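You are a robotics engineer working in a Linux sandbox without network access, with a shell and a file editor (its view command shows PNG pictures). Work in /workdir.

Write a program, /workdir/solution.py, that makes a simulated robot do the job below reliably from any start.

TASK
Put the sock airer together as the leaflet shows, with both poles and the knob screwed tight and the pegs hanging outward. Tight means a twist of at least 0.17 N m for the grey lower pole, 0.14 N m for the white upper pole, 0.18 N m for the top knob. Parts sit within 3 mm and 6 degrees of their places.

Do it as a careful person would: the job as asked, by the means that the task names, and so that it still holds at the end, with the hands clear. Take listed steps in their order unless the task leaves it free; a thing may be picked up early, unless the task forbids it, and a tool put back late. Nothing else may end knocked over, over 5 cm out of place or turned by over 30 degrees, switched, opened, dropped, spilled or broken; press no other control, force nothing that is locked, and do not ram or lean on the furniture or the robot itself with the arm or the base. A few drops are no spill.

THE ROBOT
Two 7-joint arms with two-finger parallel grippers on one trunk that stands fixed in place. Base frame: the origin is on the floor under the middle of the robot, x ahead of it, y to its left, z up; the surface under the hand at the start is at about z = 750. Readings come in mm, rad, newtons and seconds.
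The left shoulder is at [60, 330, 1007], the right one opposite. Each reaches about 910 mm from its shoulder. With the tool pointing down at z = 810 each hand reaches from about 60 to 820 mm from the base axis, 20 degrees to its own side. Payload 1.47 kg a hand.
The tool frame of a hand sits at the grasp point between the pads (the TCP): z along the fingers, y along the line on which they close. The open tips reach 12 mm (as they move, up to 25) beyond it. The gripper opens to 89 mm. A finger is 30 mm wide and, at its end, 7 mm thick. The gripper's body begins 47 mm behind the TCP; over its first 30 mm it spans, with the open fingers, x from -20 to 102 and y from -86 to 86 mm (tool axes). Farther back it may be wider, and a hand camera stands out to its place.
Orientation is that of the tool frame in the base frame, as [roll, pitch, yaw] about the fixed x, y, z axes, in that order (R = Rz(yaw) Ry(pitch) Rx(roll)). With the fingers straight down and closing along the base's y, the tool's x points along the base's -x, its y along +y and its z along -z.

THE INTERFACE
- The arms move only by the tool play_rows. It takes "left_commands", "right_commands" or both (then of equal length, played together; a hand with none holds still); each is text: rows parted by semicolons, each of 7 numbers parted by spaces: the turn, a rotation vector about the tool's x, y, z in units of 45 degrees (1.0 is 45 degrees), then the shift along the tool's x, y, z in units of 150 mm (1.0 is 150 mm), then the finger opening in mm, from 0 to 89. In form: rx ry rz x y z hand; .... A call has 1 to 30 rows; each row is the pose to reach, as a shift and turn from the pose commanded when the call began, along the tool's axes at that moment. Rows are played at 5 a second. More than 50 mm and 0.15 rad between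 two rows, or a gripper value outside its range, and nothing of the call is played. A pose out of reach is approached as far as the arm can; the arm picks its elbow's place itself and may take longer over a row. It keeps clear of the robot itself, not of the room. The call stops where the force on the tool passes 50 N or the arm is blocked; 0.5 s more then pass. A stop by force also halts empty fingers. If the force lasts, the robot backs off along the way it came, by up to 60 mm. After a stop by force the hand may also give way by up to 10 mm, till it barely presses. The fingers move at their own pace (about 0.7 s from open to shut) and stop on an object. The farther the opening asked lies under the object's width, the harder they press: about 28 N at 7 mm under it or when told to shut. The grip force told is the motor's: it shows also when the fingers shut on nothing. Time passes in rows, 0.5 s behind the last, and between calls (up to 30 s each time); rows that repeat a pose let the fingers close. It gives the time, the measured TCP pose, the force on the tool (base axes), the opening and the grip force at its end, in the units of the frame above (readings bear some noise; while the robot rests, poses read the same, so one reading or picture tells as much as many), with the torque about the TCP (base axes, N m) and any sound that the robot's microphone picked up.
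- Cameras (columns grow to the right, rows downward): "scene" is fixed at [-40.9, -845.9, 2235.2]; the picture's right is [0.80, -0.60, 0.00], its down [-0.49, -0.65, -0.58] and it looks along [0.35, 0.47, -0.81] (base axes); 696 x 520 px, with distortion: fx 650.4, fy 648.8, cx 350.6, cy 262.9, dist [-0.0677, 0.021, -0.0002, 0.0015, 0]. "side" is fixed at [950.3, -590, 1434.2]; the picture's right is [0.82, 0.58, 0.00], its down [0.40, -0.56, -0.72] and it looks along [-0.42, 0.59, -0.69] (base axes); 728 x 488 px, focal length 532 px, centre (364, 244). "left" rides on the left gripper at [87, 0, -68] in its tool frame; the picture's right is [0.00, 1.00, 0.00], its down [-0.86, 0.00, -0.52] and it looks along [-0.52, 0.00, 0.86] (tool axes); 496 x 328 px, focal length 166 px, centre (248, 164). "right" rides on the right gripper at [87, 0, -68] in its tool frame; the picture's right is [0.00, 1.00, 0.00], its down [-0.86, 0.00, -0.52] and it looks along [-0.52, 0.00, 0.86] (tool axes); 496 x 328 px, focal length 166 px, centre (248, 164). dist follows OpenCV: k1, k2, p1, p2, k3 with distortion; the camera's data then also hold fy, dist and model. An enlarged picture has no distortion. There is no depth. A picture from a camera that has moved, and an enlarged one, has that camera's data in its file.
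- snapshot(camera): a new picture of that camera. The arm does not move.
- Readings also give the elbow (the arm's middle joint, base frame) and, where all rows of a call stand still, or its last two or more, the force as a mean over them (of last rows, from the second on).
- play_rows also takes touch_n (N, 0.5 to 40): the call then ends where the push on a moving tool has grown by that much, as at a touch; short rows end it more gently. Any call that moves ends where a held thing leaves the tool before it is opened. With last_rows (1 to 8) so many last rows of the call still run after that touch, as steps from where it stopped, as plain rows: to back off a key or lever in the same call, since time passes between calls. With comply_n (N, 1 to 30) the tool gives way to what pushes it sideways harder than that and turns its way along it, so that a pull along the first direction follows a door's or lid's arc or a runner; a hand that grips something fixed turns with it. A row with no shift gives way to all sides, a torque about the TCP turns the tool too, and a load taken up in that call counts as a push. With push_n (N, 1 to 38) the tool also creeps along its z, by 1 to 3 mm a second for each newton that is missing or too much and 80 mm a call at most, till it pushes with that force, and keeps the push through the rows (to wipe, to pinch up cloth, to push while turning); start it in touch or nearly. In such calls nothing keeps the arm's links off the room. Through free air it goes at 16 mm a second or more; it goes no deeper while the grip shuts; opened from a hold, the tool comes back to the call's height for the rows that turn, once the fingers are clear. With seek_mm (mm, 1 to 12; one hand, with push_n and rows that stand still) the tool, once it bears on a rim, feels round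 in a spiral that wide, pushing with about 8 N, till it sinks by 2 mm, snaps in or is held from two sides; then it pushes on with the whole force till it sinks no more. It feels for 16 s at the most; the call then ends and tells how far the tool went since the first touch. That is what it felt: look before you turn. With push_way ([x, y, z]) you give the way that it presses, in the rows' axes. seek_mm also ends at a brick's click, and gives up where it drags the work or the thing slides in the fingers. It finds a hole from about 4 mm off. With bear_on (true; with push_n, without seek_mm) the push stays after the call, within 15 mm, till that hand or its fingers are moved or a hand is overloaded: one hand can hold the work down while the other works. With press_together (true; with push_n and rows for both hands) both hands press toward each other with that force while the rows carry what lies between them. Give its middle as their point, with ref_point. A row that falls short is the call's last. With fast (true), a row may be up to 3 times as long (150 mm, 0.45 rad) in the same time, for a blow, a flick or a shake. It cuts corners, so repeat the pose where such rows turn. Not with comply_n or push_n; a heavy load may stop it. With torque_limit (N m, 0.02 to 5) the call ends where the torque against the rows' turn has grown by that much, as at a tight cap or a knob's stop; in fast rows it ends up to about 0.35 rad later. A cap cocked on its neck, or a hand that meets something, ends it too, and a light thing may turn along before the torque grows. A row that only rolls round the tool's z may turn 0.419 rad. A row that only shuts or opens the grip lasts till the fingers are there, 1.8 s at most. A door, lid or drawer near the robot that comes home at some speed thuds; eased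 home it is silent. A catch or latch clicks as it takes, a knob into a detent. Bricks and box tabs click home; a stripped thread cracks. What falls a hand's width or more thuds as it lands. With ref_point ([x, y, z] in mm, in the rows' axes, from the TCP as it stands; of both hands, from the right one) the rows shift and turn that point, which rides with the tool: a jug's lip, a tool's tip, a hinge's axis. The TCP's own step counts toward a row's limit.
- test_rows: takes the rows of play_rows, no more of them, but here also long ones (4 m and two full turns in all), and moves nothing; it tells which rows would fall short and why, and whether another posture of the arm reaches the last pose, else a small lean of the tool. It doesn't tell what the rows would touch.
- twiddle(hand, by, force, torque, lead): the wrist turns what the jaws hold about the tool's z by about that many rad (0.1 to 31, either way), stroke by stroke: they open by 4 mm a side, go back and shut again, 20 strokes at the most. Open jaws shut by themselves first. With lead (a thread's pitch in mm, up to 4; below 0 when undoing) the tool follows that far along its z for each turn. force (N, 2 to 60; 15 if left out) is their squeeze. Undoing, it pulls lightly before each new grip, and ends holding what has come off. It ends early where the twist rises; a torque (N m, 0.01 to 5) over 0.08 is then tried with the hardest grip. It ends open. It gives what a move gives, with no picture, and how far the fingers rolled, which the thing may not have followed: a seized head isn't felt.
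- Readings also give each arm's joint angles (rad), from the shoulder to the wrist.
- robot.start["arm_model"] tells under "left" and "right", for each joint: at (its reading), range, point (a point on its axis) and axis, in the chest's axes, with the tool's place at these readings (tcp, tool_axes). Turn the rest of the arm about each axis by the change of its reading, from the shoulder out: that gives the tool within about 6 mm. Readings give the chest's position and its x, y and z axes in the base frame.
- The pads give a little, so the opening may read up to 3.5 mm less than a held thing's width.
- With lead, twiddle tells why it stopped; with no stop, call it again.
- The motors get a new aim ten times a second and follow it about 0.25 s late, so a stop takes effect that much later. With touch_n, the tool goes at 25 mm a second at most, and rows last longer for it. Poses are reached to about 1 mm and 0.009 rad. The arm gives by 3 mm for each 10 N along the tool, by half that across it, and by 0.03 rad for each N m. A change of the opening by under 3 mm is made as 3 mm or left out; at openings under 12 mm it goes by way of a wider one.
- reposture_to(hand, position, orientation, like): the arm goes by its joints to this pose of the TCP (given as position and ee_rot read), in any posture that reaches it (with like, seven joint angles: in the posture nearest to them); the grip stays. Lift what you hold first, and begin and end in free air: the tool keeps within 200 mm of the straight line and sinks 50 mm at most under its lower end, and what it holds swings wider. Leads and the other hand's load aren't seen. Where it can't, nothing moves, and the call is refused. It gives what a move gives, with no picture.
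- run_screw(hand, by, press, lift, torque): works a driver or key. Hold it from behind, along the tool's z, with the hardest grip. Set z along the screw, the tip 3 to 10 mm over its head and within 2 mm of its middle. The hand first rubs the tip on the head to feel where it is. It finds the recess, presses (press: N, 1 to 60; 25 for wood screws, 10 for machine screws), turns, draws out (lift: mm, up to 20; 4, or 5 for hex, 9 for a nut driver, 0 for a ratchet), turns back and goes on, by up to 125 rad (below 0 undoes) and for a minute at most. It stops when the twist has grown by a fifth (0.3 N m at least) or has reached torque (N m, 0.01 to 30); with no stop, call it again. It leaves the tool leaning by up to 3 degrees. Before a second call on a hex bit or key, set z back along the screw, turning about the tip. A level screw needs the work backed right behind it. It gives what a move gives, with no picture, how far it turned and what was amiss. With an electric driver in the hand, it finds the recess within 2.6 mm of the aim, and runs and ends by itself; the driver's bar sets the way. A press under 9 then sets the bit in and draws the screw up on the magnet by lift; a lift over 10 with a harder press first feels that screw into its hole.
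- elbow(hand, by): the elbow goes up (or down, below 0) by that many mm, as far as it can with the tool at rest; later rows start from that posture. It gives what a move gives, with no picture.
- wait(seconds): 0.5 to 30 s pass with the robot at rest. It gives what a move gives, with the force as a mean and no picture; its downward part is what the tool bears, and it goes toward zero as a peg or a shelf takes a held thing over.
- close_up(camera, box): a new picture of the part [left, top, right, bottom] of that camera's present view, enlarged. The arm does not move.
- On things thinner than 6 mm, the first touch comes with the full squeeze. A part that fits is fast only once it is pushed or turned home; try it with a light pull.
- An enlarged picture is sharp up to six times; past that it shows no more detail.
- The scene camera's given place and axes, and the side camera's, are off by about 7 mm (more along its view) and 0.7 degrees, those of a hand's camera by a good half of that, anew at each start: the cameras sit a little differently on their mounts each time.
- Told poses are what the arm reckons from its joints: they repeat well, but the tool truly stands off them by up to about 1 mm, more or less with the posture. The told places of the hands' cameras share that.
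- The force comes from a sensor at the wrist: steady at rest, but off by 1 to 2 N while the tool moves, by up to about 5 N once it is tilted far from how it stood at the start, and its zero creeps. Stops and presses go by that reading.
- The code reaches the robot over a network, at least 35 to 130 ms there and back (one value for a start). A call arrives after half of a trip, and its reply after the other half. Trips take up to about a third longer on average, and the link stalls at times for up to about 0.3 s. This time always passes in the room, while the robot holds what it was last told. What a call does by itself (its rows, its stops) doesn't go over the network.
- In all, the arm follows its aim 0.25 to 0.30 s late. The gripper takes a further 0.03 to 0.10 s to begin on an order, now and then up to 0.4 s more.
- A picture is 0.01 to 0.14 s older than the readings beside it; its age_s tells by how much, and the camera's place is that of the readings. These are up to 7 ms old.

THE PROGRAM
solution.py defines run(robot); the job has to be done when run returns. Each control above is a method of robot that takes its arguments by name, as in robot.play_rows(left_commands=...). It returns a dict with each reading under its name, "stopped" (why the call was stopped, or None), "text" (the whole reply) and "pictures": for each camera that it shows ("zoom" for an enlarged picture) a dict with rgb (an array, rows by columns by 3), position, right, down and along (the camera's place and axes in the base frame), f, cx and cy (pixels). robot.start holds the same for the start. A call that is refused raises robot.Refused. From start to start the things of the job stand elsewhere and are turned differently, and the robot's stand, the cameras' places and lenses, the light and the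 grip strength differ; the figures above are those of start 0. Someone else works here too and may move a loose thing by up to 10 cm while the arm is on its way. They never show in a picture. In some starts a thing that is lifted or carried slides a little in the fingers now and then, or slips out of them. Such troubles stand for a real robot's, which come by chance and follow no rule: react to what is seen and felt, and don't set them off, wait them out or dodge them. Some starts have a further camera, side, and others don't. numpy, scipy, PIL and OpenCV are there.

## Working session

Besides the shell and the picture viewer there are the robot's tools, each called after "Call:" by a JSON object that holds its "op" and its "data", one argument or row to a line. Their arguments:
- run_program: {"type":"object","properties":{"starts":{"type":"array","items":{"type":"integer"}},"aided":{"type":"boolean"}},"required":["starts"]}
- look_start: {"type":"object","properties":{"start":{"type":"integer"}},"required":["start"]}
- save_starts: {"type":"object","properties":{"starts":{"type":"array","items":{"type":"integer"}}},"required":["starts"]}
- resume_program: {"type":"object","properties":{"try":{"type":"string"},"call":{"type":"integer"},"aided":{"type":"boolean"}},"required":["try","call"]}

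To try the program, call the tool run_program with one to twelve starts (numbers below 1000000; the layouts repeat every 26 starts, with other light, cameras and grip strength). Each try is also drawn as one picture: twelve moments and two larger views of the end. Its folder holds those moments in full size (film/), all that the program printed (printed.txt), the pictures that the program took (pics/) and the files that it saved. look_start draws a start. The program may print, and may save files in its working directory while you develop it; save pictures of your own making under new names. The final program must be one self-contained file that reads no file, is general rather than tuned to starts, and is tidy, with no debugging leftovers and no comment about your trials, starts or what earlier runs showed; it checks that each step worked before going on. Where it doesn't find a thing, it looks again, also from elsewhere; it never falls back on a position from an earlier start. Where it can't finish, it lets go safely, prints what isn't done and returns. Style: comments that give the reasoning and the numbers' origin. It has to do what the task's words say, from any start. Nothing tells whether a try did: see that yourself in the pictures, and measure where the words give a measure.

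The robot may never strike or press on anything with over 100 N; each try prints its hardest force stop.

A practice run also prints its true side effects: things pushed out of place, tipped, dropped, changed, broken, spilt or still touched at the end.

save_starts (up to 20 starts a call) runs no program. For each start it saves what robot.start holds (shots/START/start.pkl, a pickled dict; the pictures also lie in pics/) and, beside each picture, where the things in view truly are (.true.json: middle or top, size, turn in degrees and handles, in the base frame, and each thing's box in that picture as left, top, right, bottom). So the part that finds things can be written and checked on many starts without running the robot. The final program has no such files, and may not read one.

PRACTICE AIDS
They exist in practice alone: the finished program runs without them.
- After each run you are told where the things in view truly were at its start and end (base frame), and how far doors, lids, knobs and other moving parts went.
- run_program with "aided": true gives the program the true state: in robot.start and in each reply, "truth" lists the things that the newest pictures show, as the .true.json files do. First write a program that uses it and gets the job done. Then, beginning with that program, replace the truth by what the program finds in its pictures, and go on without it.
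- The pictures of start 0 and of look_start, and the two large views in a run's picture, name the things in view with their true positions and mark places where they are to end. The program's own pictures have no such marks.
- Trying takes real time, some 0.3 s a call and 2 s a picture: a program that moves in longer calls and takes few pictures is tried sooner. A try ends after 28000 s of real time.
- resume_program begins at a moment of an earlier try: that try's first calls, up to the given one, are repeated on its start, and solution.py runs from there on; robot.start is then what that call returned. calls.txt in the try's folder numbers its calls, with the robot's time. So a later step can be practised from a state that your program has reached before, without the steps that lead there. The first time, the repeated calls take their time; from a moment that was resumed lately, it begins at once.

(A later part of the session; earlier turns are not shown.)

```bash
cd /workdir && cat src/c_vision.py src/b_shapes.py
```

```text
# ----------------------------------------------------------------------------------------
# Measuring: the shapes' edges are fitted to the edges in pictures.
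# ----------------------------------------------------------------------------------------
STATION_SLACK = (2e-4, 0.4)     # rad and mm by which a hand stands off its told pose


def tint_of(rgb, tint):
    """How much white-balanced colours are like a part of that tint, and unlike what it lies on."""
    r, g, b = (rgb[..., i] + 4.0 for i in range(3))
    if tint == "orange":        # gloss pales a peg to the saturation of wood, but it stays redder
        return ramp(1 - g / r - np.clip(0.5 - 0.46 * b / r, 0.16, 0.33), -0.02, 0.015) * ramp(r, 20, 30)
    if tint == "teal":
        return ramp(1 - r / g, 0.22, 0.40) * ramp(g / b, 0.75, 0.88) * ramp(g, 14, 24)
    if tint == "blue":
        return ramp(1 - r / b, 0.28, 0.42) * ramp(b / g, 1.15, 1.30) * ramp(b, 20, 32)
    if tint == "warm":
        return ramp(1 - b / r, 0.22, 0.34) * ramp(1 - g / r, 0.1, 0.17) * ramp(r, 20, 30)
    if tint == "wood":
        return ramp(1 - b / r, 0.15, 0.35)
    return 0.8 * (np.log(b) if tint == "white" else -np.log(r))


class View:
    """A picture, with the pose of the hand (station) and of the camera on that hand (mount)."""

    def __init__(self, picture, station, mount, gains=1.0, own=()):
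        self.rgb, self.gains = picture["rgb"], np.float32(gains)
        self.f, self.centre = picture["f"], np.array([picture["cx"], picture["cy"]]) - 0.5
        self.size = np.array(self.rgb.shape[1::-1])
        self.station, self.mount, self.own = station, mount, list(own)
        self.smooth = cv2.GaussianBlur(self.rgb.astype(np.float32), (0, 0), 0.9) * self.gains
        self.tint = functools.cache(lambda tint: tint_of(self.smooth, tint).astype(np.float32))
        self.clear = functools.cache(lambda others: 1 - self.cover([*self.own, *others], 1))

    @property
    def camera(self):
        return self.station.T @ self.mount.T

    @property
    def eye(self):
        return self.camera[:3, 3]

    def project(self, points):
        c = apply(inv(self.camera), points)
        return self.centre + self.f * c[..., :2] / np.maximum(c[..., 2:], 1.0)

    def inside(self, pixels, border=2):
        return ((pixels > border) & (pixels < self.size - 1 - border)).all(-1)

    def ray(self, pixels):
        xy = (np.asarray(pixels, float) - self.centre) / self.f
        return unit(np.concatenate([xy, np.ones_like(xy[..., :1])], -1)) @ self.camera[:3, :3].T

    def on_level(self, pixels, z):
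        way = self.ray(pixels)
        return self.eye + way * (z - self.eye[2]) / np.minimum(way[..., 2:], -1e-3)

    def cover(self, bodies, grow=0):
        """A mask of the pixels that the bodies take up."""
        mask = np.zeros(self.rgb.shape[:2], np.uint8)
        for body in bodies:
            for corners, _, _ in body.shape.blocks:
                points = apply(body.world, corners)
                if apply(inv(self.camera), points)[:, 2].min() > 5:
                    cv2.fillConvexPoly(mask, cv2.convexHull(np.int32(self.project(points) * 4)), 1, shift=2)
        return cv2.dilate(mask, np.ones((2 * grow + 1,) * 2, np.uint8)).astype(np.float32)

    def mask(self, tint, others):
        """Where a part of that tint shows. Off the boards, a warm patch is a peg unless it is wide: the floor."""
        if tint != "orange":
            return self.tint(tint)
        wood = self.cover([body for body in others if body.shape.tint == "wood"], 2 + int(self.f / 200))
        n = int(22 * self.f / max(self.eye[2] - TABLE_Z, 150))
        floor = cv2.dilate(cv2.erode(self.tint("warm") * (1 - wood) * (1 - self.tint(tint)), np.ones((n, n))),
                           np.ones((2 * n, 2 * n)))
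        return np.maximum(self.tint(tint), self.tint("warm") * (1 - wood) * (floor < 0.3))

    def hidden(self, points, others=()):
        eye, hidden = self.eye, np.zeros(len(points), bool)
        for body in [*self.own, *others]:
            hidden |= body.hides(eye, points)
        return hidden

    def behind(self, points, others):
        """As hidden, for very many points: by way of a coarse picture of distances."""
        grid = np.stack(np.meshgrid(*(np.arange(0, n, 4) for n in self.size)), -1)
        eye, ends = self.eye, self.eye + 2000 * self.ray(grid.reshape(-1, 2))
        depth = 2000 * np.min([body.entry(eye, ends) for body in [*self.own, *others]], 0).reshape(grid.shape[:2])
        return norm(points - eye) > sample(depth, self.project(points) / 4) + 3


def sample(image, pixels):
    flat = np.resize(pixels.astype(np.float32), (pixels.size // 512 + 1, 256, 2))
    values = cv2.remap(image, flat, None, cv2.INTER_LINEAR, borderMode=cv2.BORDER_REPLICATE)
    return values.reshape(-1, *image.shape[2:])[:pixels.size // 2].reshape(pixels.shape[:-1] + image.shape[2:])


def lattice(low, high, step):
    return np.stack(np.meshgrid(*(np.arange(a, b + 1e-6, step) for a, b in zip(low, high)), indexing="ij"), -1)


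def best_views(views, point, radius):
    """Of each station's views, the sharpest that shows the surroundings of a point."""
    best, around = {}, point + radius * circle(6)
    for view in sorted(views, key=lambda v: (v.inside(v.project(around)).sum(), v.f)):
        if view.inside(view.project(point)):
            best[view.station] = view
    return list(best.values())


def find_edges(body, view, reach, others):
    """Looks for each visible edge point of body within reach (mm) across its expected place.

    Gives the points, the pixels that a mm's shift of each moves it across its edge, how many
    pixels off the edge was found, a weight (0: none found), and whether it is on the silhouette.
    """
    W, C = body.world, view.camera
    places, tangents, outs, outer, shown = body.shape.outline(apply(inv(W), C[:3, 3]))
    points = apply(W, places)
    pixels = view.project(points)
    shown &= view.inside(pixels, 4)
    shown[shown] = ~view.hidden(points[shown], [o for o in others if o is not body])
    points, pixels, outer = points[shown], pixels[shown], outer[shown]
    if not len(points):
        return None
    along = unit(view.project(points + 0.1 * tangents[shown] @ W[:3, :3].T) - pixels)
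    across = along[:, ::-1] * (1, -1)
    across *= np.sign(dot(across, view.project(points + 0.1 * outs[shown] @ W[:3, :3].T) - pixels))[:, None]
    c = apply(inv(C), points)
    scale = view.f / c[:, 2]
    lever = np.column_stack([across, -dot(across, c[:, :2]) / c[:, 2]]) * scale[:, None] @ C[:3, :3].T

    span = max(2.0, reach * np.median(scale))
    steps = np.arange(-int(span) - 4, int(span) + 5)
    strip = pixels[:, None] + across[:, None] * steps[:, None]
    colours = sum(sample(view.smooth, strip + along[:, None] * k) for k in (-1.5, 0, 1.5)) / 3
    change = norm(colours[:, 3:-1] - colours[:, 1:-3])
    contrast = change / (colours[:, 2:-2].mean(-1) + 25)
    tint = tint_of(colours, body.shape.tint)
    fall = np.clip(tint[:, :-4] - tint[:, 4:], 0, 0.6) * outer[:, None]
    peak = (change[:, 1:-1] >= change[:, :-2]) & (change[:, 1:-1] > change[:, 2:]) & (contrast[:, 1:-1] > 0.03)
    strength = (np.minimum(contrast, 0.2) * (1 + 10 * fall))[:, 1:-1] * peak
    best = np.argmax(strength * np.exp(-np.square(steps[3:-3] / span)), 1)
    rows = np.arange(len(best))
    before, top, after = (change[rows, best + k] for k in range(3))
    off = steps[3:-3][best] + np.clip(0.5 * (before - after) / (before - 2 * top + after - 1e-6), -0.5, 0.5)
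    weight = ramp(strength[rows, best], 0.02, 0.12) * np.where(outer, 1.0, 0.4)
    body.shown, body.across = shown, across  #DEV
    return points, lever, off, weight, outer


def fit(bodies, views, free, reaches=(6, 4, 2.5, 1.5, 1, 0.7), others=()):
    """Adjusts frames by least squares till the bodies' edges lie on those in the views.

    free maps each frame to how far off it may be: (rad, mm), or six values for its own axes.
    Each body's quality becomes the share of its visible edges that were found in their place;
    that share of them all is given back. The two hands may disagree by 2 mm, so in the last rounds
    the views of the second hand are let drift.
    """
    adrift = {view.station: view.station.T for view in views if view.mount is not views[0].mount and view.station not in free}
    free = free | dict.fromkeys(adrift, STATION_SLACK)
    slots = {frame: slice(6 * i, 6 * i + 6) for i, frame in enumerate(free)}
    began = {frame: inv(frame.T) for frame in free}
    prior = np.concatenate([np.repeat(s, 6 // len(s)) for s in free.values()] + [[]]) ** -2.0
    for reach in (*reaches, None):
        drift = np.concatenate([np.r_[turn_of(began[f] @ f.T), (began[f] @ f.T)[:3, 3]] for f in free] + [[]])
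        A, b = np.diag(prior), -prior * drift
        for body in bodies:
            hits, seen = 0.0, 0.0
            for view in views:
                found = find_edges(body, view, reach or 0.7, {*bodies, *others})
                if found is None:
                    continue
                points, lever, off, weight, outer = found
                per_mm = norm(lever)
                hits += np.sum(np.where(outer, 1, 0.4) * (weight > 0.05) * (np.abs(off) < 0.8 + 0.3 * per_mm))
                seen += np.sum(np.where(outer, 1, 0.4))
                if reach is None:
                    continue
                # Neighbouring points share their errors, so each counts as good to 0.4 mm only.
                weight = weight / (1 + np.square(off / (0.3 + 0.3 * reach * per_mm))) ** 2
                weight /= np.square(0.4 * per_mm) + 0.5
                J = np.zeros((len(off), len(b)))
                for frame, W, sign in ((body, body.world, 1), (view.station, view.station.T, -1),
                                       (view.mount, view.camera, -1),
                                       (body.carrier, body.carrier and body.carrier.T, 1)):
                    if frame in slots and (reach < 2 or frame not in adrift):
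                        R = W[:3, :3]
                        J[:, slots[frame]] += sign * np.hstack([cross(points - W[:3, 3], lever) @ R, lever @ R])
                A += J.T @ (J * weight[:, None])
                b += J.T @ (weight * off)
            body.quality, body.seen = hits / (seen + 5), seen
        if reach is not None and free:
            step = np.linalg.solve(A, b)
            for frame, slot in slots.items():
                frame.T = frame.T @ pose(step[slot][3:]) @ turn(step[slot][:3])
    for station, told in adrift.items():
        station.T = told
    return sum(body.quality * body.seen for body in bodies) / (sum(body.seen for body in bodies) + 1e-6)


def sweep(shape, lies, views, low, high, others=(), step=3.0, most=5):
    """Likely poses of a shape: slides it, in each of the lies, over the area from low to high (x, y),
    and ranks the places by how much the tint falls across its silhouette."""
    grid = np.stack(np.meshgrid(*[np.arange(-8, 9) * step] * 2, [0.0]), -1).reshape(-1, 1, 3)
    places, found = [np.arange(a + 8 * step, b + 8 * step, 17 * step) for a, b in zip(low, high)], []
    for x, y in itertools.product(*places):
        near = grid + (x, y, TABLE_Z + 15)
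        if shape.tint in ("teal", "blue") and max(sample(v.tint(shape.tint), v.project(near)).max() for v in views) < 0.5:
            continue
        for lie in lies:
            T, total, count = shift(x, y) @ lie, 0.0, 0.0
            for view in views:
                points, _, outs, outer, shown = shape.outline(apply(inv(T), view.eye))
                some = np.flatnonzero(outer & shown)
                some = some[np.linspace(0, len(some) - 1, 36).astype(int)]
                inner, beyond = (view.project(grid + apply(T, points[some] + k * step * outs[some])) for k in (-1, 1))
                tint, clear = view.tint(shape.tint), view.clear(tuple(others))
                valid = sample(clear, beyond) * sample(clear, inner) * view.inside(beyond)
                total += (ramp(sample(tint, inner) - sample(tint, beyond), 0.02, 0.2) * valid).mean(1)
                count += valid.mean(1)
            score = total / (count + 0.3)
            found.append((score.max(), pose(grid[score.argmax(), 0]) @ T))
    found.sort(key=lambda f: -f[0])
    return found[:most]


def carve(shape, views, middle, span, others, most=10):
    """Likely poses, in any lie, of a brightly tinted shape within span of middle.

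    Each point of space scores by how many of the views show the tint there. Random poses are
    bred till the shape's inside covers the best-scoring points.
    """
    random, step = np.random.default_rng(0), shape.radius / 20
    low, high = middle - span - shape.radius, middle + span + shape.radius
    low[2] = max(low[2], TABLE_Z - 2 * step)
    space = lattice(low, high, step)
    points, worth = space.reshape(-1, 3), 0.0
    for view in views:
        pixels = view.project(points)
        tinted = sample(view.mask(shape.tint, others), pixels)
        claimed = sample(view.cover([o for o in others if o.shape.tint == shape.tint]), pixels) > 0.5
        worth = worth + np.where(claimed | view.behind(points, others) | ~view.inside(pixels), 0.3, 2.5 * tinted - 1.5)
    worth, hopeful = worth / len(views), np.flatnonzero(worth > 0)
    worth[points[:, 2] < TABLE_Z - 1] = -1.5
    for body in others:
        worth[hopeful[body.distance(points[hopeful], 1) < -1]] = -1.5
    seeds = points[worth > 0.5 * worth.max() + 0.2]
    if not len(seeds):
        return []
    worth = np.pad(worth.reshape(space.shape[:3]), 1, constant_values=-1.5)
    inside = random.uniform(shape.low, shape.high, (4000, 3))
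    inside = inside[np.abs(shape.distance(inside) + 0.9) < 0.6][:130] - shape.middle

    def score(places, turns):
        cells = ((inside @ turns.transpose(0, 2, 1) + places[:, None] - low) / step + 1.5).astype(int)
        return worth.flat[np.ravel_multi_index(cells.T, worth.shape, mode="clip")].mean(0)

    places = seeds[random.integers(len(seeds), size=12000)] + random.normal(0, step, (12000, 3))
    turns = Rotation.random(len(places), random_state=random).as_matrix()
    scores = score(places, turns)
    for keep, spread in ((300, 1), (200, 0.8), (150, 0.6), (100, 0.45), (80, 0.3), (60, 0.2), (60, 0.12)):
        kept = np.argsort(-scores)[:keep].repeat(24)
        change = random.normal(0, spread, (len(kept), 6)) * (np.arange(len(kept)) % 24 > 0)[:, None]
        places = places[kept] + change[:, :3] * shape.radius / 12
        turns = turns[kept] @ Rotation.from_rotvec(change[:, 3:] * (0.15, 0.15, 0.4)).as_matrix()
        scores = score(places, turns)
        best = scores.reshape(keep, 24).argmax(1) + 24 * np.arange(keep)
        places, turns, scores = places[best], turns[best], scores[best]
    found = []
    for i in np.argsort(-scores):
        T = pose(places[i], turns[i]) @ pose(-shape.middle)
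        if all(far > shape.radius / 6 or turned > 0.45 for far, turned in (apart(T, other) for _, other in found)):
            found.append((scores[i], T))
    return found[:most]


def find_tinted(shape, views, low, high, others, most):
    """The parts of a brightly tinted shape in an area, however they lie.

    Points of space that look tinted from every station mark where to search. Each part that is
    found accounts for its pixels, so that parts that touch are told apart.
    """
    points = lattice((*low, TABLE_Z + 3), (*high, TABLE_Z + 75), shape.radius / 8).reshape(-1, 3)
    stations = list({view.station: 0 for view in views})
    views = [(stations.index(view.station), view) for view in sorted(views, key=lambda v: v.f)]
    votes, shown = np.zeros((2, len(stations), len(points)), bool)
    for i, view in views:
        pixels = view.project(points)
        inside = view.inside(pixels)
        mask = cv2.dilate(cv2.blur(view.mask(shape.tint, others), (2, 2)), np.ones((3, 3)))
        votes[i, inside], shown[i, inside] = sample(mask, pixels[inside]) > 0.6, True
    some = votes.sum(0) >= 2
    points, votes, shown = points[some], votes[:, some], shown[:, some]
    for i, view in dict(views).items():
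        votes &= votes[i] | ~shown[i] | view.hidden(points, others)

    found, known = [], [body for body in others if body.shape.tint == shape.tint]
    for _ in range(most + 4):
        for i, view in views if known else ():
            pixels = view.project(points)
            votes[i] &= ~view.inside(pixels) | (sample(view.cover(known, 2 + int(view.f / 300)), pixels) < 0.5)
        alive = votes.sum(0) >= 2
        if alive.sum() < 10 or len(found) == most:
            break
        cloud, weight = points[alive], votes[:, alive].sum(0) ** 2
        groups = norm(cloud[::len(cloud) // 300 + 1, None] - cloud) < 0.8 * shape.radius
        group = groups[np.argmax(groups @ weight)]
        middle = weight[group] @ cloud[group] / weight[group].sum()
        near = best_views([view for _, view in views], middle, 0.8 * shape.radius)
        around = [body for body in [*others, *found] if norm(body.middle - middle) < body.shape.radius + 200]
        guesses, known = carve(shape, near, middle, 0.6 * shape.radius, around), []
        guesses = [(score, Body(shape, T)) for score, T in guesses if score > max(0.4, guesses[0][0] - 0.2)]
        for _, body in guesses:
            fit([body], near, {body: (0.3, 4)}, (3, 2, 1.5), around)
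        guesses.sort(key=lambda guess: -guess[0] / 2 - guess[1].quality)
        for _, body in guesses[:3]:
            fit([body], near, {body: (0.3, 4)}, (3, 2, 2, 1.5, 1, 1, 0.7), around)
        if guesses:
            known = [max(guesses[:3], key=lambda guess: guess[0] / 2 + guess[1].quality)[1]]
            found += known
        else:
            votes[:, norm(points - middle) < 0.8 * shape.radius] = False
    return found


# ----------------------------------------------------------------------------------------
# The things. Their sizes were measured on enlarged pictures; a part's z is up as it is fitted.
# ----------------------------------------------------------------------------------------
TABLE_Z = 750.0
TABLE_CORNER = np.array([-200, -240])           # its front right one, from the rack
BOARD_THICK = 8.0
ACROSS = pose(R=np.column_stack([Y, Z, X]))     # for outlines drawn in y and z
SIXTHS = [turn(Z * k * 60 * DEG) for k in range(6)]


def with_stud(shape, z0, z1):
    """An M8 stud with a chamfered end."""
    shape.prism(circle(8)[:, :2] * 4.1, z0, z1 - 1, edges=False).ring(2.95, z1, 1)
    shape.tubes.append((4.09, z0 + 1, z1 - 2))
    return shape.done()


def make_foot():
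    s = Shape("foot", "dark", 3).prism(circle(24)[:, :2] * 74, 0, 13.5, edges=False)
    s.prism(circle(12)[:, :2] * 55, 13, 16, edges=False)
    return with_stud(s.ring(74.85, 0, -1, 1, 2.9).ring(74.85, 13.6, 1, 1, 1.8), 16, 34)


def make_dish():
    s = Shape("dish", "blue", 3).prism(circle(24)[:, :2] * 56, 0, 3, edges=False)
    for k in range(18):
        s.prism([(54, 0), (55.5, 0), (59.8, 18), (58, 18)], -10, 10, turn(Z * k * 20 * DEG) @ ACROSS, edges=False)
    return s.ring(56.3, 0, -1).ring(61.1, 18, 1).ring(58, 18, 1, -1).ring(4.4, 4, 1, -1).done()


def make_hub():
    s = Shape("hub", "teal").prism(circle(24)[:, :2] * 40, 0, 28, edges=False).ring(40, 0, -1).ring(4.4, 28, 1, -1)
    s.tubes.append((40, 0, 16))
    a = np.linspace(9, 51, 12) * DEG
    for T in SIXTHS:
        out, side, way = T[:3, 0], T[:3, 1], apply(T, np.column_stack([np.cos(a), np.sin(a), 0 * a]))
        s.edge(way * 40 + 28 * Z, cross(Z, way), Z, way).line(*apply(T, [(12.1, -4, 28), (12.1, 4, 28)]), Z, out)
        for k in (-1, 1):
            s.line(*apply(T, [(13, 4.3 * k, 28), (39, 4.3 * k, 28)]), Z, -k * side)
    return s.done()


def make_arm():
    """x runs outward from the hook's middle; z is 0 on the bar's underside."""
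    s = Shape("arm", "white").box(-2.9, 103.9, -4, 4, 0, 9.8, rounding=0.6)
    return s.box(-2.9, 3, -4, 4, -18, 0, rounding=0.6).box(95.1, 100.9, -2.9, 2.9, 9.8, 24.8, rounding=0.6).join()


def make_peg():
    """The origin is in the square socket's lower mouth; the clip is on the +x side."""
    s = Shape("peg", "orange", 1.5).box(-6.5, 6.5, -6.5, 6.5, 0, 15.9, rounding=0.6)
    s.box(6.5, 13, -3.8, 3.8, 5.5, 11.9, rounding=0.6)
    jaw = [(2.7, -41.3), (4.2, -39.3), (4.95, -15)]
    s.prism(jaw + [(-y, z) for y, z in jaw[::-1]], 12, 21.9, ACROSS, 0.4)
    for k in (1, -1):
        s.prism([(0.3 * k, -15), (4.95 * k, -15), (8.4 * k, 17.85), (5.85 * k, 17.85)][::k], 12, 21.9, ACROSS, 0.4)
    s.join()
    for (z, up), (u, v) in itertools.product(((0, -Z), (15.9, Z)), ((X, Y), (Y, X), (-X, Y), (-Y, X))):
        s.line(3.55 * u - 3 * v + z * Z, 3.55 * u + 3 * v + z * Z, up, -u)
    return s.done()


def make_rack():
    """The origin is under the middle of the six arms, which lie 50 mm apart and point along -y."""
    s = Shape("rack", "wood", 4).box(-160, 160, -184, 66, 0, 8).box(-145, 145, -125, -113, 8, 54.5)
    s.box(-145, 145, 28.5, 38.5, 8, 28).box(-145, 145, -29, -19, 8, 28)
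    for x in range(-125, 126, 50):
        s.box(x - 3, x + 3, -122, -116, 54.5, 69, edges=False)
        for k in (-1, 1):
            s.box(x + 5 * k, x + 11 * k, 28.5, 38.5, 28, 34, edges=False)
    return s.join()


def tip_of(opening):
    """How far the fingertips reach beyond the TCP: they swing on 55 mm links, 12 mm open, 25 at most."""
    return np.sqrt(55.0 ** 2 - (opening / 2 - 9) ** 2) - 29.9


@functools.cache
def gripper(opening, whole=True):
    """The hand in the tool frame, or its fingers alone."""
    s, y, z = Shape("hand", "dark", 2.5), opening / 2, tip_of(opening)
    for k in (1, -1):
        s.box(-16, 16, k * y, k * (y + 6.5), z - 38, z, edges=False)
        s.box(-10, 10, k * (y + 6), k * (y + 13), z - 38, z - 7, edges=False)
        links = [(y + 2, z - 37), (13, -72), (46, -90), (y + 50 - opening ** 2 / 900, z - 61 - opening / 5.5),
                 (y + 19, z - 39)]
        s.prism([(k * a, b) for a, b in links][::k], -15, 15, ACROSS, edges=False)
    if not whole:
        return s.done()
    sideways = pose(R=np.column_stack([X, Z, -Y]))
    s.prism([(24, -47), (-24, -47), (-39, -150), (39, -150)], -51, 51, sideways, edges=False)
    s.prism([(90, -50), (70, -62), (30, -115), (36, -130), (98, -90), (110, -72)], -16, 16, sideways, edges=False)
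    return s.box(-60, -30, -19, 19, -140, -83, edges=False).done()


def fingertips(opening):
    """The straight parts of the fingertips' outline, as the hand's own camera sees them."""
    s, y, z = Shape("fingertips", "dark", 1.5), opening / 2 + 0.12, tip_of(opening)
    for k in (1, -1):
        s.box(-10, 10, k * (y + 1), k * (y + 3), z - 30, z - 8, edges=False)
        s.line((-11, k * y, z - 1.25), (11, k * y, z - 1.25), Z, -k * Y)
        s.line((-14.6, k * y, z - 30), (-14.6, k * y, z - 5), -X, -k * Y)
        s.line((16, k * (y + 5.94), z - 13), (16, k * (y + 5.94), z - 5), X, k * Y)
        s.edge([(14.9, k * (y + a), z - 1.15) for a in np.linspace(2.7, 5.1, 6)], Y, X, Z)
    return s.done()


FOOT, DISH, HUB, ARM, PEG, RACK = make_foot(), make_dish(), make_hub(), make_arm(), make_peg(), make_rack()
LOWER = with_stud(Shape("grey pole", "dark").drum(12.05, 0, 70, 0.7), 70, 83)
UPPER = with_stud(Shape("white pole", "white").drum(10.9, 0, 64, 0.7), 64, 122)
DISC = Shape("lock disc", "white").drum(34, 0, 4).drum(14, 4, 16).join().ring(4.4, 16, 1, -1).done()
KNOB = Shape("knob", "teal").drum(15.3, 0, 20).ring(4.4, 0, -1, -1).done()
BOARD = Shape("board", "wood", 5).box(-160, 160, -125, 125, 0, BOARD_THICK).done()
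LEAFLET = Shape("leaflet", "white", 6).box(2, 299, -210, 210, -1, 1, T=turn(-60 * DEG * Y)).done()     # A3, on a stand
# Room to keep out of: the trolley behind the board and the laundry behind the rack, from their middles.
TROLLEY = Shape("trolley", step=20).box(150, 600, 130, 520, 0, 800, edges=False).done()
UNSURVEYED = Shape("parts not yet found", step=20).box(330, 900, -600, 600, 0, 130, edges=False).done()
LAUNDRY = (Shape("laundry", step=20).box(230, 600, -700, -170, 0, 30, edges=False)
           .box(90, 600, -700, -270, 0, 30, edges=False).box(240, 600, -700, -290, 0, 110, edges=False).done())
```

```bash
cd /workdir && cat src/d_robot.py src/f_grasps.py src/e_scene.py
```

```text
# ----------------------------------------------------------------------------------------
# The robot: kinematics, and one hand with its camera.
# ----------------------------------------------------------------------------------------
DOWN = pose(R=np.diag([1.0, -1, -1]))       # fingers down, camera on the side away from the robot
CAMERA_MOUNT = frame_zy((86.6, 0, -67.5), (-0.5178, 0, 0.8555), (-0.8555, 0, -0.5178))
LOOKING_DOWN = frame_zy((0, 0, 0), -Z, -X) @ inv(CAMERA_MOUNT)
PICTURE, FOCAL = np.array([496, 328]), 166.1
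# Balls that enclose an arm: column, shoulder, upper arm, elbow, forearm, wrist, flange.
LIMB_RADII = np.array([75, 75, 110, 85, 75, 80, 115, 85, 75, 65, 65, 65, 70, 85, 65, 55, 50])
WIDE_OPEN = 89


class Trouble(Exception):
    """A step went wrong; a new attempt may mend it."""


class Chain:
    """An arm's kinematics, from the model that the robot gives at the start."""

    def __init__(self, start, side):
        model = start["arm_model"][side]
        chest = pose(start["chest position"], np.transpose(start["chest axes"]))
        self.at, self.range = np.array(model["at"]), np.array(model["range"])
        self.points, self.axes = apply(chest, model["point"]), unit(model["axis"] @ chest[:3, :3].T)
        tool = chest @ pose(model["tcp"], np.transpose(model["tool_axes"]))
        self.tool = frame_zy(tool[:3, 3], tool[:3, 2], tool[:3, 1])

    def forward(self, q):
        """The tool's pose, and a point and the direction of each joint's axis."""
        R, t, points, axes = np.eye(3), np.zeros(3), np.empty((7, 3)), np.empty((7, 3))
        for i, vector in enumerate(self.axes * (q - self.at)[:, None]):
            points[i], axes[i] = R @ self.points[i] + t, R @ self.axes[i]
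            R = R @ cv2.Rodrigues(vector)[0]
            t = points[i] - R @ self.points[i]
        return pose(t, R) @ self.tool, points, axes

    def limbs(self, q):
        """The middles of the balls that enclose the arm."""
        T, points, axes = self.forward(q)
        shoulder, upper, elbow, wrist = points[[1, 2, 3, 5]]
        fore = wrist + axes[4] * (axes[4] @ (elbow - wrist))
        return np.vstack([shoulder - np.outer((180, 90), Z), shoulder + np.outer((0, 0.35, 0.6, 0.85), upper - shoulder),
                          elbow, fore + np.outer(np.arange(7) / 6, wrist - fore), apply(T, np.outer((-260, -205, -160), Z))])

    def solve(self, T, q):
        """Damped Newton steps from q. The third joint stays, which keeps the elbow's side."""
        for _ in range(30):
            now, points, axes = self.forward(q)
            spin = cv2.Rodrigues(T[:3, :3] @ now[:3, :3].T)[0][:, 0]
            error = np.concatenate([(T - now)[:3, 3] / 300, spin])
            if np.abs(error).max() < 3e-4:
                return q
            J = np.vstack([cross(axes, now[:3, 3] - points).T / 300, axes.T]) * (1, 1, 0, 1, 1, 1, 1)
            step = J.T @ np.linalg.solve(J @ J.T + 1e-3 * np.eye(6), error)
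            q = q + step * min(1, 0.6 / np.abs(step).max())
        return None

    def easy(self, q):
        """Whether rows can be trusted there: off the stops, with the elbow and wrist not straight."""
        return (q is not None and (q > self.range[:, 0] + 0.15).all() and (q < self.range[:, 1] - 0.15).all()
                and 0.6 < q[3] < 2.85 and 0.3 < abs(q[5]) < 2.7)

    def may_reach(self, T, spare=0.0):
        """A quick test: the wrist, 250 mm behind the TCP, is at most 725 mm from the shoulder."""
        return math.dist(T[:3, 3] - 250 * T[:3, 2], self.points[1]) < 725 - spare

    def posture(self, T, *then, swivels=(0.0, 0.8, -0.8)):
        """Easy joint angles for T, from which the poses then are reached as well; or None."""
        if not all(map(self.may_reach, (T, *then))):
            return None
        wrist = apply(T, -250 * Z) - self.points[1]
        bearing = np.arctan2(wrist[1], wrist[0]) * self.axes[0, 2]
        for swivel in swivels:
            q = self.solve(T, np.array([bearing - swivel / 2, 0.1, swivel, 1.7, 0, 1.2, 0]))
            if q is not None:
                q[[4, 6]] = wrap(q[[4, 6]])
                if self.easy(q) and all(self.easy(self.solve(other, q)) for other in then):
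                    return q
        return None


class Hand(Frame):
    """T is the tool's pose as measured, aim the one commanded, from which rows are reckoned."""

    def __init__(self, robot, side):
        super().__init__(np.eye(4))
        self.robot, self.side, self.sign = robot, side, 1 if side == "left" else -1
        self.chain, self.mount, self.gains = Chain(robot.start, side), Frame(CAMERA_MOUNT), 1.0
        self.shoulder = self.chain.points[1]
        self.home = shift(350, 440 * self.sign, 1080) @ turn(0.3 * self.sign * Z) @ DOWN
        self.home_joints = self.chain.posture(self.home)
        self.other = self.held = self.grasp = None
        self.read(robot.start)
        self.aim, self.opening = self.T, min(self.width, WIDE_OPEN)

    def read(self, reply):
        position, rot, self.q, self.force, self.torque = (
            np.array(reply[f"{self.side}_{key}"], float)
            for key in ("position", "ee_rot", "joint angles", "force", "wrist_torque"))
        T = pose(position, Rotation.from_euler("xyz", rot).as_matrix())
        if np.abs(T - self.T).max() > 0.15:
            self.station = None
        self.T, self.width = T, reply[self.side + "_grip_width"]
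        self.body, self.limbs = Body(gripper(round(self.width)), T), self.chain.limbs(self.q)

    @contextlib.contextmanager
    def supposed(self, q):
        """For planning: within this, the arm counts as standing at those joint angles."""
        real = self.q, self.T, self.body, self.limbs
        self.q, self.T, self.limbs = q, self.chain.forward(q)[0], self.chain.limbs(q)
        self.body = Body(self.body.shape, self.T)
        yield
        self.q, self.T, self.body, self.limbs = real

    def call(self, control, aim=None, **arguments):
        reply = getattr(self.robot, control)(**arguments)
        self.read(reply)
        self.other.read(reply)
        short = aim is None or reply["stopped"] or "push_n" in arguments or "out of reach" in reply["text"]
        self.aim = self.T if short else aim
        trace(self, control, arguments, reply)  #DEV
        return reply

    def play(self, poses, opening=None, **options):
        """Plays the poses as rows, and tells why they were stopped, if they were."""
        self.opening = self.opening if opening is None else np.clip(opening, 0, WIDE_OPEN)
        steps = [inv(self.aim) @ T for T in poses]
        rows = [(*turn_of(D) / (45 * DEG), *D[:3, 3] / 150, self.opening) for D in steps]
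        options[self.side + "_commands"] = ";".join(" ".join(f"{v:.5f}" for v in row) for row in rows)
        return self.call("play_rows", poses[-1], **options)["stopped"]

    def line(self, T, step=40.0, **options):
        """Goes straight to T by rows of at most step mm and 0.14 rad."""
        far, turned = apart(self.aim, T)
        n = int(max(far / step, turned / 0.14)) + 1
        poses = [between(self.aim, T, (i + 1) / n) for i in range(n)]
        for i in range(0, n, 30):
            if stopped := self.play(poses[i:i + 30], **options):
                return stopped
        return None

    def fingers(self, opening):
        return self.play([self.aim], opening)

    def trim(self, T, **options):
        """Goes to T and takes out what the arm falls short."""
        for _ in range(4):
            far, turned = apart(self.T, T)
            if far < 0.3 and turned < 0.005 or self.line(T @ inv(self.T) @ self.aim, **options):
                break

    def swing_to(self, q):
        """Goes straight in the joints, in pieces short enough that the tool's arc is never refused."""
        for joints in np.linspace(self.q, q, int(np.abs(q - self.q)[:6].max() / 0.8) + 2)[1:]:
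            T = self.chain.forward(joints)[0]
            try:
                stopped = self.call("reposture_to", T, hand=self.side, position=T[:3, 3].tolist(), like=joints.tolist(),
                                    orientation=Rotation.from_matrix(T[:3, :3]).as_euler("xyz").tolist())["stopped"]
            except self.robot.Refused:
                note("refused", T[:3, 3], self.q, joints, sys.exc_info()[1])  #DEV
                stopped = next(filter(None, (self.line(self.chain.forward(part)[0], touch_n=15)
                                             for part in np.linspace(self.q, joints, 5)[1:])), None)
            if stopped:
                return stopped
        return None

    def look(self, point=None, radius=0.0):
        """The camera's whole view, or the part round a point enlarged; None if that is out of view."""
        half = 1.0
        if point is not None:
            c = apply(inv(self.T @ self.mount.T), point)
            pixel = PICTURE / 2 + FOCAL * c[:2] / max(c[2], 1)
            if not (0 < pixel[0] < PICTURE[0] and 0 < pixel[1] < PICTURE[1]):
                return None
            half = max(FOCAL * radius * norm(c) / c[2] ** 2 / PICTURE[1], 1 / 12)      # sharp up to six times
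        if half > 0.45:
            picture = self.robot.snapshot(camera=self.side)["pictures"][self.side]
        else:
            pixel = np.clip(pixel, half * PICTURE, (1 - half) * PICTURE)
            box = np.r_[pixel - half * PICTURE, pixel + half * PICTURE].round().astype(int).tolist()
            picture = self.robot.close_up(camera=self.side, box=box)["pictures"]["zoom"]
        if self.station is None:
            # The tool's and the camera's told poses are both rounded; their mean is the better one.
            axes = Rotation.from_matrix(np.column_stack([picture[k] for k in ("right", "down", "along")]))
            self.station = Frame(between(pose(picture["position"], axes.as_matrix()) @ inv(CAMERA_MOUNT), self.T, 0.5))
        fingers = Body(gripper(round(self.width), whole=False), np.eye(4), self.station)
        view = View(picture, self.station, self.mount, self.gains, [fingers, self.other.body])
        keep(self, picture, view)  #DEV
        return view


def gaze(point, far, bearing, lean, roll=0.0):
    """The tool pose whose camera looks at point from that far and that bearing, lean off the vertical.

    At roll 0 the hand stays on the robot's side of the camera, where its joints are easiest.
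    """
    way = -np.array([np.cos(bearing) * np.sin(lean), np.sin(bearing) * np.sin(lean), np.cos(lean)])
    return pose(point - far * way) @ swing(-Z, way) @ turn(roll * Z) @ LOOKING_DOWN


@functools.cache
def gazes(far, lean):
    return [gaze(np.zeros(3), far, bearing * DEG, lean * DEG, roll * DEG) for bearing in range(0, 360, 30) for roll in range(0, 360, 60)]


# ----------------------------------------------------------------------------------------
# The ways to hold each part. A final grasp is one with which the part can be fitted; from
# any other, the part is passed to the other hand.
# ----------------------------------------------------------------------------------------
class Grasp:
    def __init__(self, T, width, cost=0.0, final=False):
        self.T, self.width, self.cost, self.final = T, width, cost, final
        self.pads = apply(T, (tip_of(width) - 6) * Z)

    def spun(self, spin):
        return Grasp(spin @ self.T, self.width, self.cost, self.final)


@functools.cache
def spins_of(shape):
    """The turns about its axis that make no difference to holding or fitting a part."""
    return [turn(yaw * DEG * Z) for yaw in range(0, 1 if shape in (ARM, PEG) else 360, 20)]


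def pinches(point, closing, width, tilts, depth, cost=0.0, final=False, aside=0.0):
    """Grasps from the part's top, tilted about the closing line, with the tips depth beyond point."""
    grasps = []
    for tilt, k in itertools.product(tilts, (1, -1)):
        top = X if closing[2] == 1 else unit(closing * closing[2] - Z)
        approach = apply(turn(closing * tilt * DEG), top)
        tcp = point + approach * (depth - tip_of(width)) + aside * cross(closing, approach)
        grasps.append(Grasp(frame_zy(tcp, approach, k * closing), width, cost, final))
    return grasps


def peg_grasps():
    """A peg lies any way up, so each pair of its faces is tried from all round. The less of
    the faces the pads cover, the more a grasp costs."""
    faces = (((16.95, -4.5, -40), (16.95, 4.5, -14), X, 9.9, 0.0),      # the jaws, across
             ((12, 0, -40), (21.9, 0, -15), Y, 9.9, 0.0),               # the jaws, as they close
             ((-6.5, 0, 0), (6.5, 0, 16), Y, 13, 0.0),                  # the socket
             ((7.7, -6.5, 0), (7.7, 6.5, 16), X, 28.4, 0.0),            # the socket and the handles
             ((12, -5, -11.7), (21.9, 5, -11.7), Z, 59.2, 1.0))         # end to end
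    depths = [(6.5, 0), (3, 0), (-1, 0)] + [(d, k * a) for d, a in ((6.5, 7), (3, 7), (1, 8), (2.5, 12)) for k in (1, -1)]
    grasps = []
    for (low, high, closing, width, cost), (depth, aside) in itertools.product(faces, depths):
        face = lattice(low, high, 1.0).reshape(-1, 3)
        for grasp in pinches(np.add(low, high) / 2, closing, width, np.arange(16) * 22.5, depth, cost, aside=aside):
            x, _, z = apply(inv(grasp.T), face).T
            area = np.sum((np.abs(x) < 15) & (z < tip_of(width)))
            if area > 35 and Body(gripper(width, False), grasp.T).distance(PEG.wire).min() > -0.3:
                grasp.cost += 100 / area
                grasp.final = bool(grasp.T[2, 2] < -0.3 and area > 60)
                grasps.append(grasp)
    return grasps


@functools.cache
def grasps_of(shape):
    if shape is DISH:       # wider than the hand opens: by the wall, which leans out by 14 degrees
        rim = np.array([59.4, 0, 18]), apply(turn(14 * DEG * Y), X), 3
        return pinches(*rim, [0], 11, 0, True) + pinches(*rim, [20, -20], 6, 1, True)
    if shape is LOWER:
        return (pinches(70 * Z, Y, 24, [0], 28, 0, True) + pinches(52 * Z, Y, 24, [25, 45], 12, 0, True)
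                + pinches(52 * Z, Y, 24, [70, 90], 9, 0.5, True) + pinches(16 * Z, Y, 24, [90, 115], 8, 0.5))
    if shape is UPPER:      # from straight above, its rod ends 3 mm short of the palm
        return (pinches(64 * Z, Y, 22, [0], 11, 0, True) + pinches(46 * Z, Y, 22, [45], 10, 0, True)
                + pinches(46 * Z, Y, 22, [70, 90], 8, 0.5, True) + pinches(16 * Z, Y, 22, [90, 115], 7, 0.5))
    if shape is HUB:
        return (pinches(28 * Z, Y, 80, [0], 18, 0, True) + pinches(20 * Z, Y, 80, [20, 40], 8, 0.5, True)
                + pinches(14 * Z, Y, 80, [135, 180], 0, 1) + pinches(np.array([-28, 0, 14]), Z, 28, [0], 6, 2))
    if shape is DISC:       # by the boss, or across the plate
        return (pinches(16 * Z, Y, 28, [0], 10, 0, True) + pinches(11 * Z, Y, 28, [10, 20, 35], 2.5, 0.5, True, 9)
                + pinches(2 * Z, Y, 68, [180], 6, 1))
    if shape is KNOB:
        return (pinches(20 * Z, Y, 30.4, [0], 15, 0, True) + pinches(12 * Z, Y, 30.4, [10, 20, 35], 4, 0.5, True, 8)
                + pinches(5 * Z, Y, 30.4, [90], 10, 1, False, 12) + pinches(0 * Z, Y, 30.4, [180], 8, 1)
                + pinches(20 * Z, Y, 30.4, [0], 8, 1, True))
    if shape is ARM:        # across the bar, between the rack's two rails; if it has fallen, by the bar's ends
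        return [*(grasp for x, tilts, depth, cost in ((42, [0], 8, 0), (42, [20, -20, 35, -35], 8, 0.3), (50, [0, 25, -25], 8, 1))
                  for grasp in pinches(np.array([x, 0, 5]), Y, 8, tilts, depth, cost, True)),
                *(grasp for x in (21, 77) for grasp in pinches(np.array([x, 0, 4.9]), Z, 9.8, [90, -90], 2, 2))]
    return peg_grasps()


# ----------------------------------------------------------------------------------------
# The scene: what stands where, and how the hands get about in it and look at it.
# ----------------------------------------------------------------------------------------
class Scene:
    def __init__(self, robot):
        self.left, self.right = self.hands = Hand(robot, "left"), Hand(robot, "right")
        self.left.other, self.right.other = self.right, self.left
        self.fixtures, self.loose, self.fitted = [], [], []
        self.last_seen = {}                 # for each shape, where parts of it went missing
        self.misses = []                    # tool poses at which a grasp has failed
        self.random = np.random.default_rng(0)
        self.airer = Frame(np.eye(4))       # the foot's middle; it turns with the hub

    @property
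    def bodies(self):
        return self.fixtures + self.loose + self.fitted

    @property
    def things(self):
        """The bodies, less those that only stand for room to keep out of."""
        return [body for body in self.bodies if body.shape.tint]

    def hands_for(self, point):
        """Both hands, that on the point's side of the airer first."""
        return self.hands[::1 if point[1] > self.airer.T[1, 3] else -1]

    def edge_distance(self, point):
        """How far a point lies within the table's near edges."""
        return min(point[:2] - self.rack.T[:2, 3] - TABLE_CORNER)

    def obstacles(self, hand, but=()):
        """All that a hand may meet or that may block its view, the other hand included."""
        return [body for body in (*self.bodies, hand.other.body, hand.other.held) if body and body not in but]

    # -- clearance --
    @staticmethod
    def gap(movers, obstacles, far=30.0, enough=-1.0):
        """The least distance of the movers from the table and the obstacles; the search ends under enough."""
        gap = min(far, *(apply(mover.world, mover.shape.corners)[:, 2].min() - TABLE_Z for mover in movers))
        for mover, body in itertools.product(movers, obstacles):
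            if gap < enough:
                break
            gap = min(gap, mover.gap(body, max(gap, 1.0)))
        return gap

    def limb_gap(self, hand, q, with_other=True):
        limbs = hand.chain.limbs(q)
        large = [body for body in self.bodies if body.shape.radius > 40] + [hand.other.body] * with_other
        gaps = [limbs[:, 2] - TABLE_Z + 1e3 * (limbs[:, 0] < 200)] + [body.distance(limbs, 200) for body in large]
        if with_other:
            theirs, mine = hand.other.limbs, Body(hand.body.shape, hand.chain.forward(q)[0])
            gaps += [(norm(limbs[:, None] - theirs) - LIMB_RADII).min(1), mine.distance(theirs, 200)]
        return (np.min(gaps, 0) - LIMB_RADII).min()

    def hand_gap(self, hand, q, far, with_other=True, enough=-1.0):
        """The clearance of an arm, its hand and what that holds at these joint angles."""
        T = hand.chain.forward(q)[0]
        movers = [Body(hand.body.shape, T)] + ([Body(hand.held.shape, T @ hand.held.T)] if hand.held else [])
        gap = self.gap(movers, self.obstacles(hand) if with_other else self.bodies, far, enough)
        return gap if gap < enough else min(gap, self.limb_gap(hand, q, with_other))

    # -- getting about --
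    def route(self, hand, T, q, with_other=True, detours=0):
        """The joint angles at the ends of legs that lead to T, each straight in the joints; or None.

        At either end the hand rises no more than it must: straight up, slanting away from the
        airer, or out to its own side. In between it goes straight, by its home, or by a random detour.
        """
        ends = [(end, joints, self.hand_gap(hand, joints, 25, with_other)) for end, joints in ((hand.T, hand.q), (T, q))]
        rises = [(0, 0, 0), (30, 0, 90)] + [(up, up * slant, 0) for up in (50, 110, 180, 270) for slant in (0, 0.5)]
        vias = [hand.home_joints, *filter(hand.chain.easy, (hand.q + q) / 2 + self.random.normal(0, 0.5, (detours, 7)))]

        @functools.cache
        def stop(end, rise):
            if end is None:
                return vias[rise]
            place, joints, _ = ends[end]
            away, inward = (unit(way * (1, 1, 0)) for way in ((place - self.airer.T)[:3, 3], hand.shoulder - place[:3, 3]))
            for back in (0, 60, 140) if any(rise) else ():
                raised = pose(rise @ np.array([Z, away, hand.sign * Y]) + back * inward) @ place
                for solved in (hand.chain.solve(raised, joints), hand.chain.posture(raised)):
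                    if hand.chain.easy(solved):
                        return solved
            return None if any(rise) else joints

        @functools.cache
        def clear(a, b):
            qa, qb = stop(*a), stop(*b)
            if qa is None or qb is None:
                return False
            n = int((apart(*(hand.chain.forward(joints)[0] for joints in (qa, qb)))[0] + 150 * np.abs(qb - qa).max()) / 25) + 2
            for share in sorted(np.arange(1, n + 1) / n, key=lambda share: abs(share - 0.5)):
                joints = qa + (qb - qa) * share
                place = hand.chain.forward(joints)[0]
                # Near an end that is itself cramped, the way need only open out.
                need = min(22, *(gap - 4 + 0.1 * apart(place, end)[0] for end, _, gap in ends))
                if self.hand_gap(hand, joints, 25, with_other, need) < need:
                    return False
            return True

        pairs = sorted(itertools.product(rises, repeat=2), key=lambda pair: np.sum(np.multiply(pair, (1, 2, 1.5))))
        for via, (first, last) in itertools.product([[]] + [[(None, i)] for i in range(len(vias))], pairs):
            stops = list(dict.fromkeys([(0, rises[0]), (0, first), *via, (1, last), (1, rises[0])]))
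            if all(clear(a, b) for a, b in sorted(zip(stops, stops[1:]), key=lambda leg: leg[0][0] != leg[1][0])):
                return [stop(*key) for key in stops[1:]]
        return None

    def follow(self, hand, legs):
        for joints in legs or ():
            if np.abs(joints - hand.q).max() > 0.02 and (stopped := hand.swing_to(joints)):
                raise Trouble(f"the {hand.side} hand was stopped on its way: {stopped}")
        return bool(legs)

    def travel(self, hand, T, q):
        """Takes the hand through free air to T, after sending the other one home if it is in the way."""
        def send_home(which, detours=0):
            return self.follow(which, self.route(which, which.home, which.home_joints, detours=detours))

        free = self.hand_gap(hand, q, 25) >= self.hand_gap(hand, q, 25, False) or hand.other.held
        if free and self.follow(hand, self.route(hand, T, q)):
            return
        for detours in (0, 80):
            if not send_home(hand.other, detours) and send_home(hand, detours):     # they hem each other in
                send_home(hand.other, detours)
            if self.follow(hand, self.route(hand, T, q, detours=detours)):
                return
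        note("no way", hand.T, hand.q, self.hand_gap(hand, hand.q, 25), self.limb_gap(hand, hand.q), T, q, self.hand_gap(hand, q, 25), self.limb_gap(hand, q))  #DEV
        raise Trouble(f"no clear way for the {hand.side} hand")

    def go_home(self, hand):
        self.travel(hand, hand.home, hand.home_joints)

    def visit(self, hand, T, q, need):
        """Travels to T if the hand has need mm of room there and a way to it; tells whether it did."""
        if q is None or self.hand_gap(hand, q, need + 5, False) < need or not self.route(hand, T, q, False):
            return False
        self.travel(hand, T, q)
        return True

    # -- looking --
    def viewpoints(self, hand, point, far=230, apart_from=(), but=(), leans=(12, 30, 45), spread=50):
        """Poses and joints with a clear view of point: the nearest first that are spread degrees off the eyes given."""
        choices = [hand.T] + [pose(point) @ T for more in (0, 70) for lean in leans for T in gazes(far + more, lean)]
        cameras = np.array(choices) @ hand.mount.T
        sights = cameras[:, :3, 3] - point
        crowded = sum(np.maximum(0, spread - angle(sights, eye - point) / DEG) for eye in apart_from)
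        aside = np.maximum(0, angle(-sights, cameras[:, :3, 2]) / DEG - 30) + np.maximum(0, min(leans) - angle(sights, Z) / DEG)
        distance, turned = np.transpose([apart(hand.T, T) for T in choices])
        across = np.maximum(0, 90 - hand.sign * (np.array(choices) @ (0, 0, -250, 1))[:, 1])    # of the wrist
        costs = (12 * (crowded + aside) + 2 * np.maximum(0, norm(sights) - far) + 3 * across
                 + distance / 2 + 70 * turned + 60 * (distance > 1))
        blockers = [body for body in self.obstacles(hand, but) if body.distance(point[None])[0] > 6 or body is hand.other.body]
        for i in np.argsort(costs):
            T, eye = choices[i], cameras[i, :3, 3]
            if not hand.chain.may_reach(T) or (norm(np.linspace(eye, point, 12)[:, None] - hand.other.limbs) < LIMB_RADII).any():
                continue
            if not any(body.hides(eye, point[None], 2).any() for body in (*blockers, Body(gripper(round(hand.width), False), T))):
                q = hand.chain.posture(T, swivels=[0.0]) if i else hand.q
                if not i or q is not None and self.hand_gap(hand, q, 35, enough=30) >= 30:
                    yield T, q

    def look_round(self, hand, point, radius, count, far=230, but=(), seen=(), **more):
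        """Enlarged views of a point from several sides, other than those that it has been seen from."""
        views = []
        for _ in range(count):
            for T, q in itertools.islice(self.viewpoints(hand, point, far, [v.eye for v in (*seen, *views)], but, **more), 25):
                if q is hand.q or self.route(hand, T, q):
                    self.travel(hand, T, q)
                    views += filter(None, [hand.look(point, radius)])
                    break
        return views

    def overview(self, hand, eye, lean):
        """A wide view from about that place, leaning forward by lean degrees; None if there is no getting there."""
        for more in ((0, 0, 0), (30, 0, 0), (0, 0, 40), (-40, 0, 80), (60, 0, 80), (-100, 0, 110)):
            T = gaze(np.add(eye, more), 0, np.pi, lean * DEG)
            if self.visit(hand, T, hand.chain.posture(T), 30):
                return hand.look()
        return None
```

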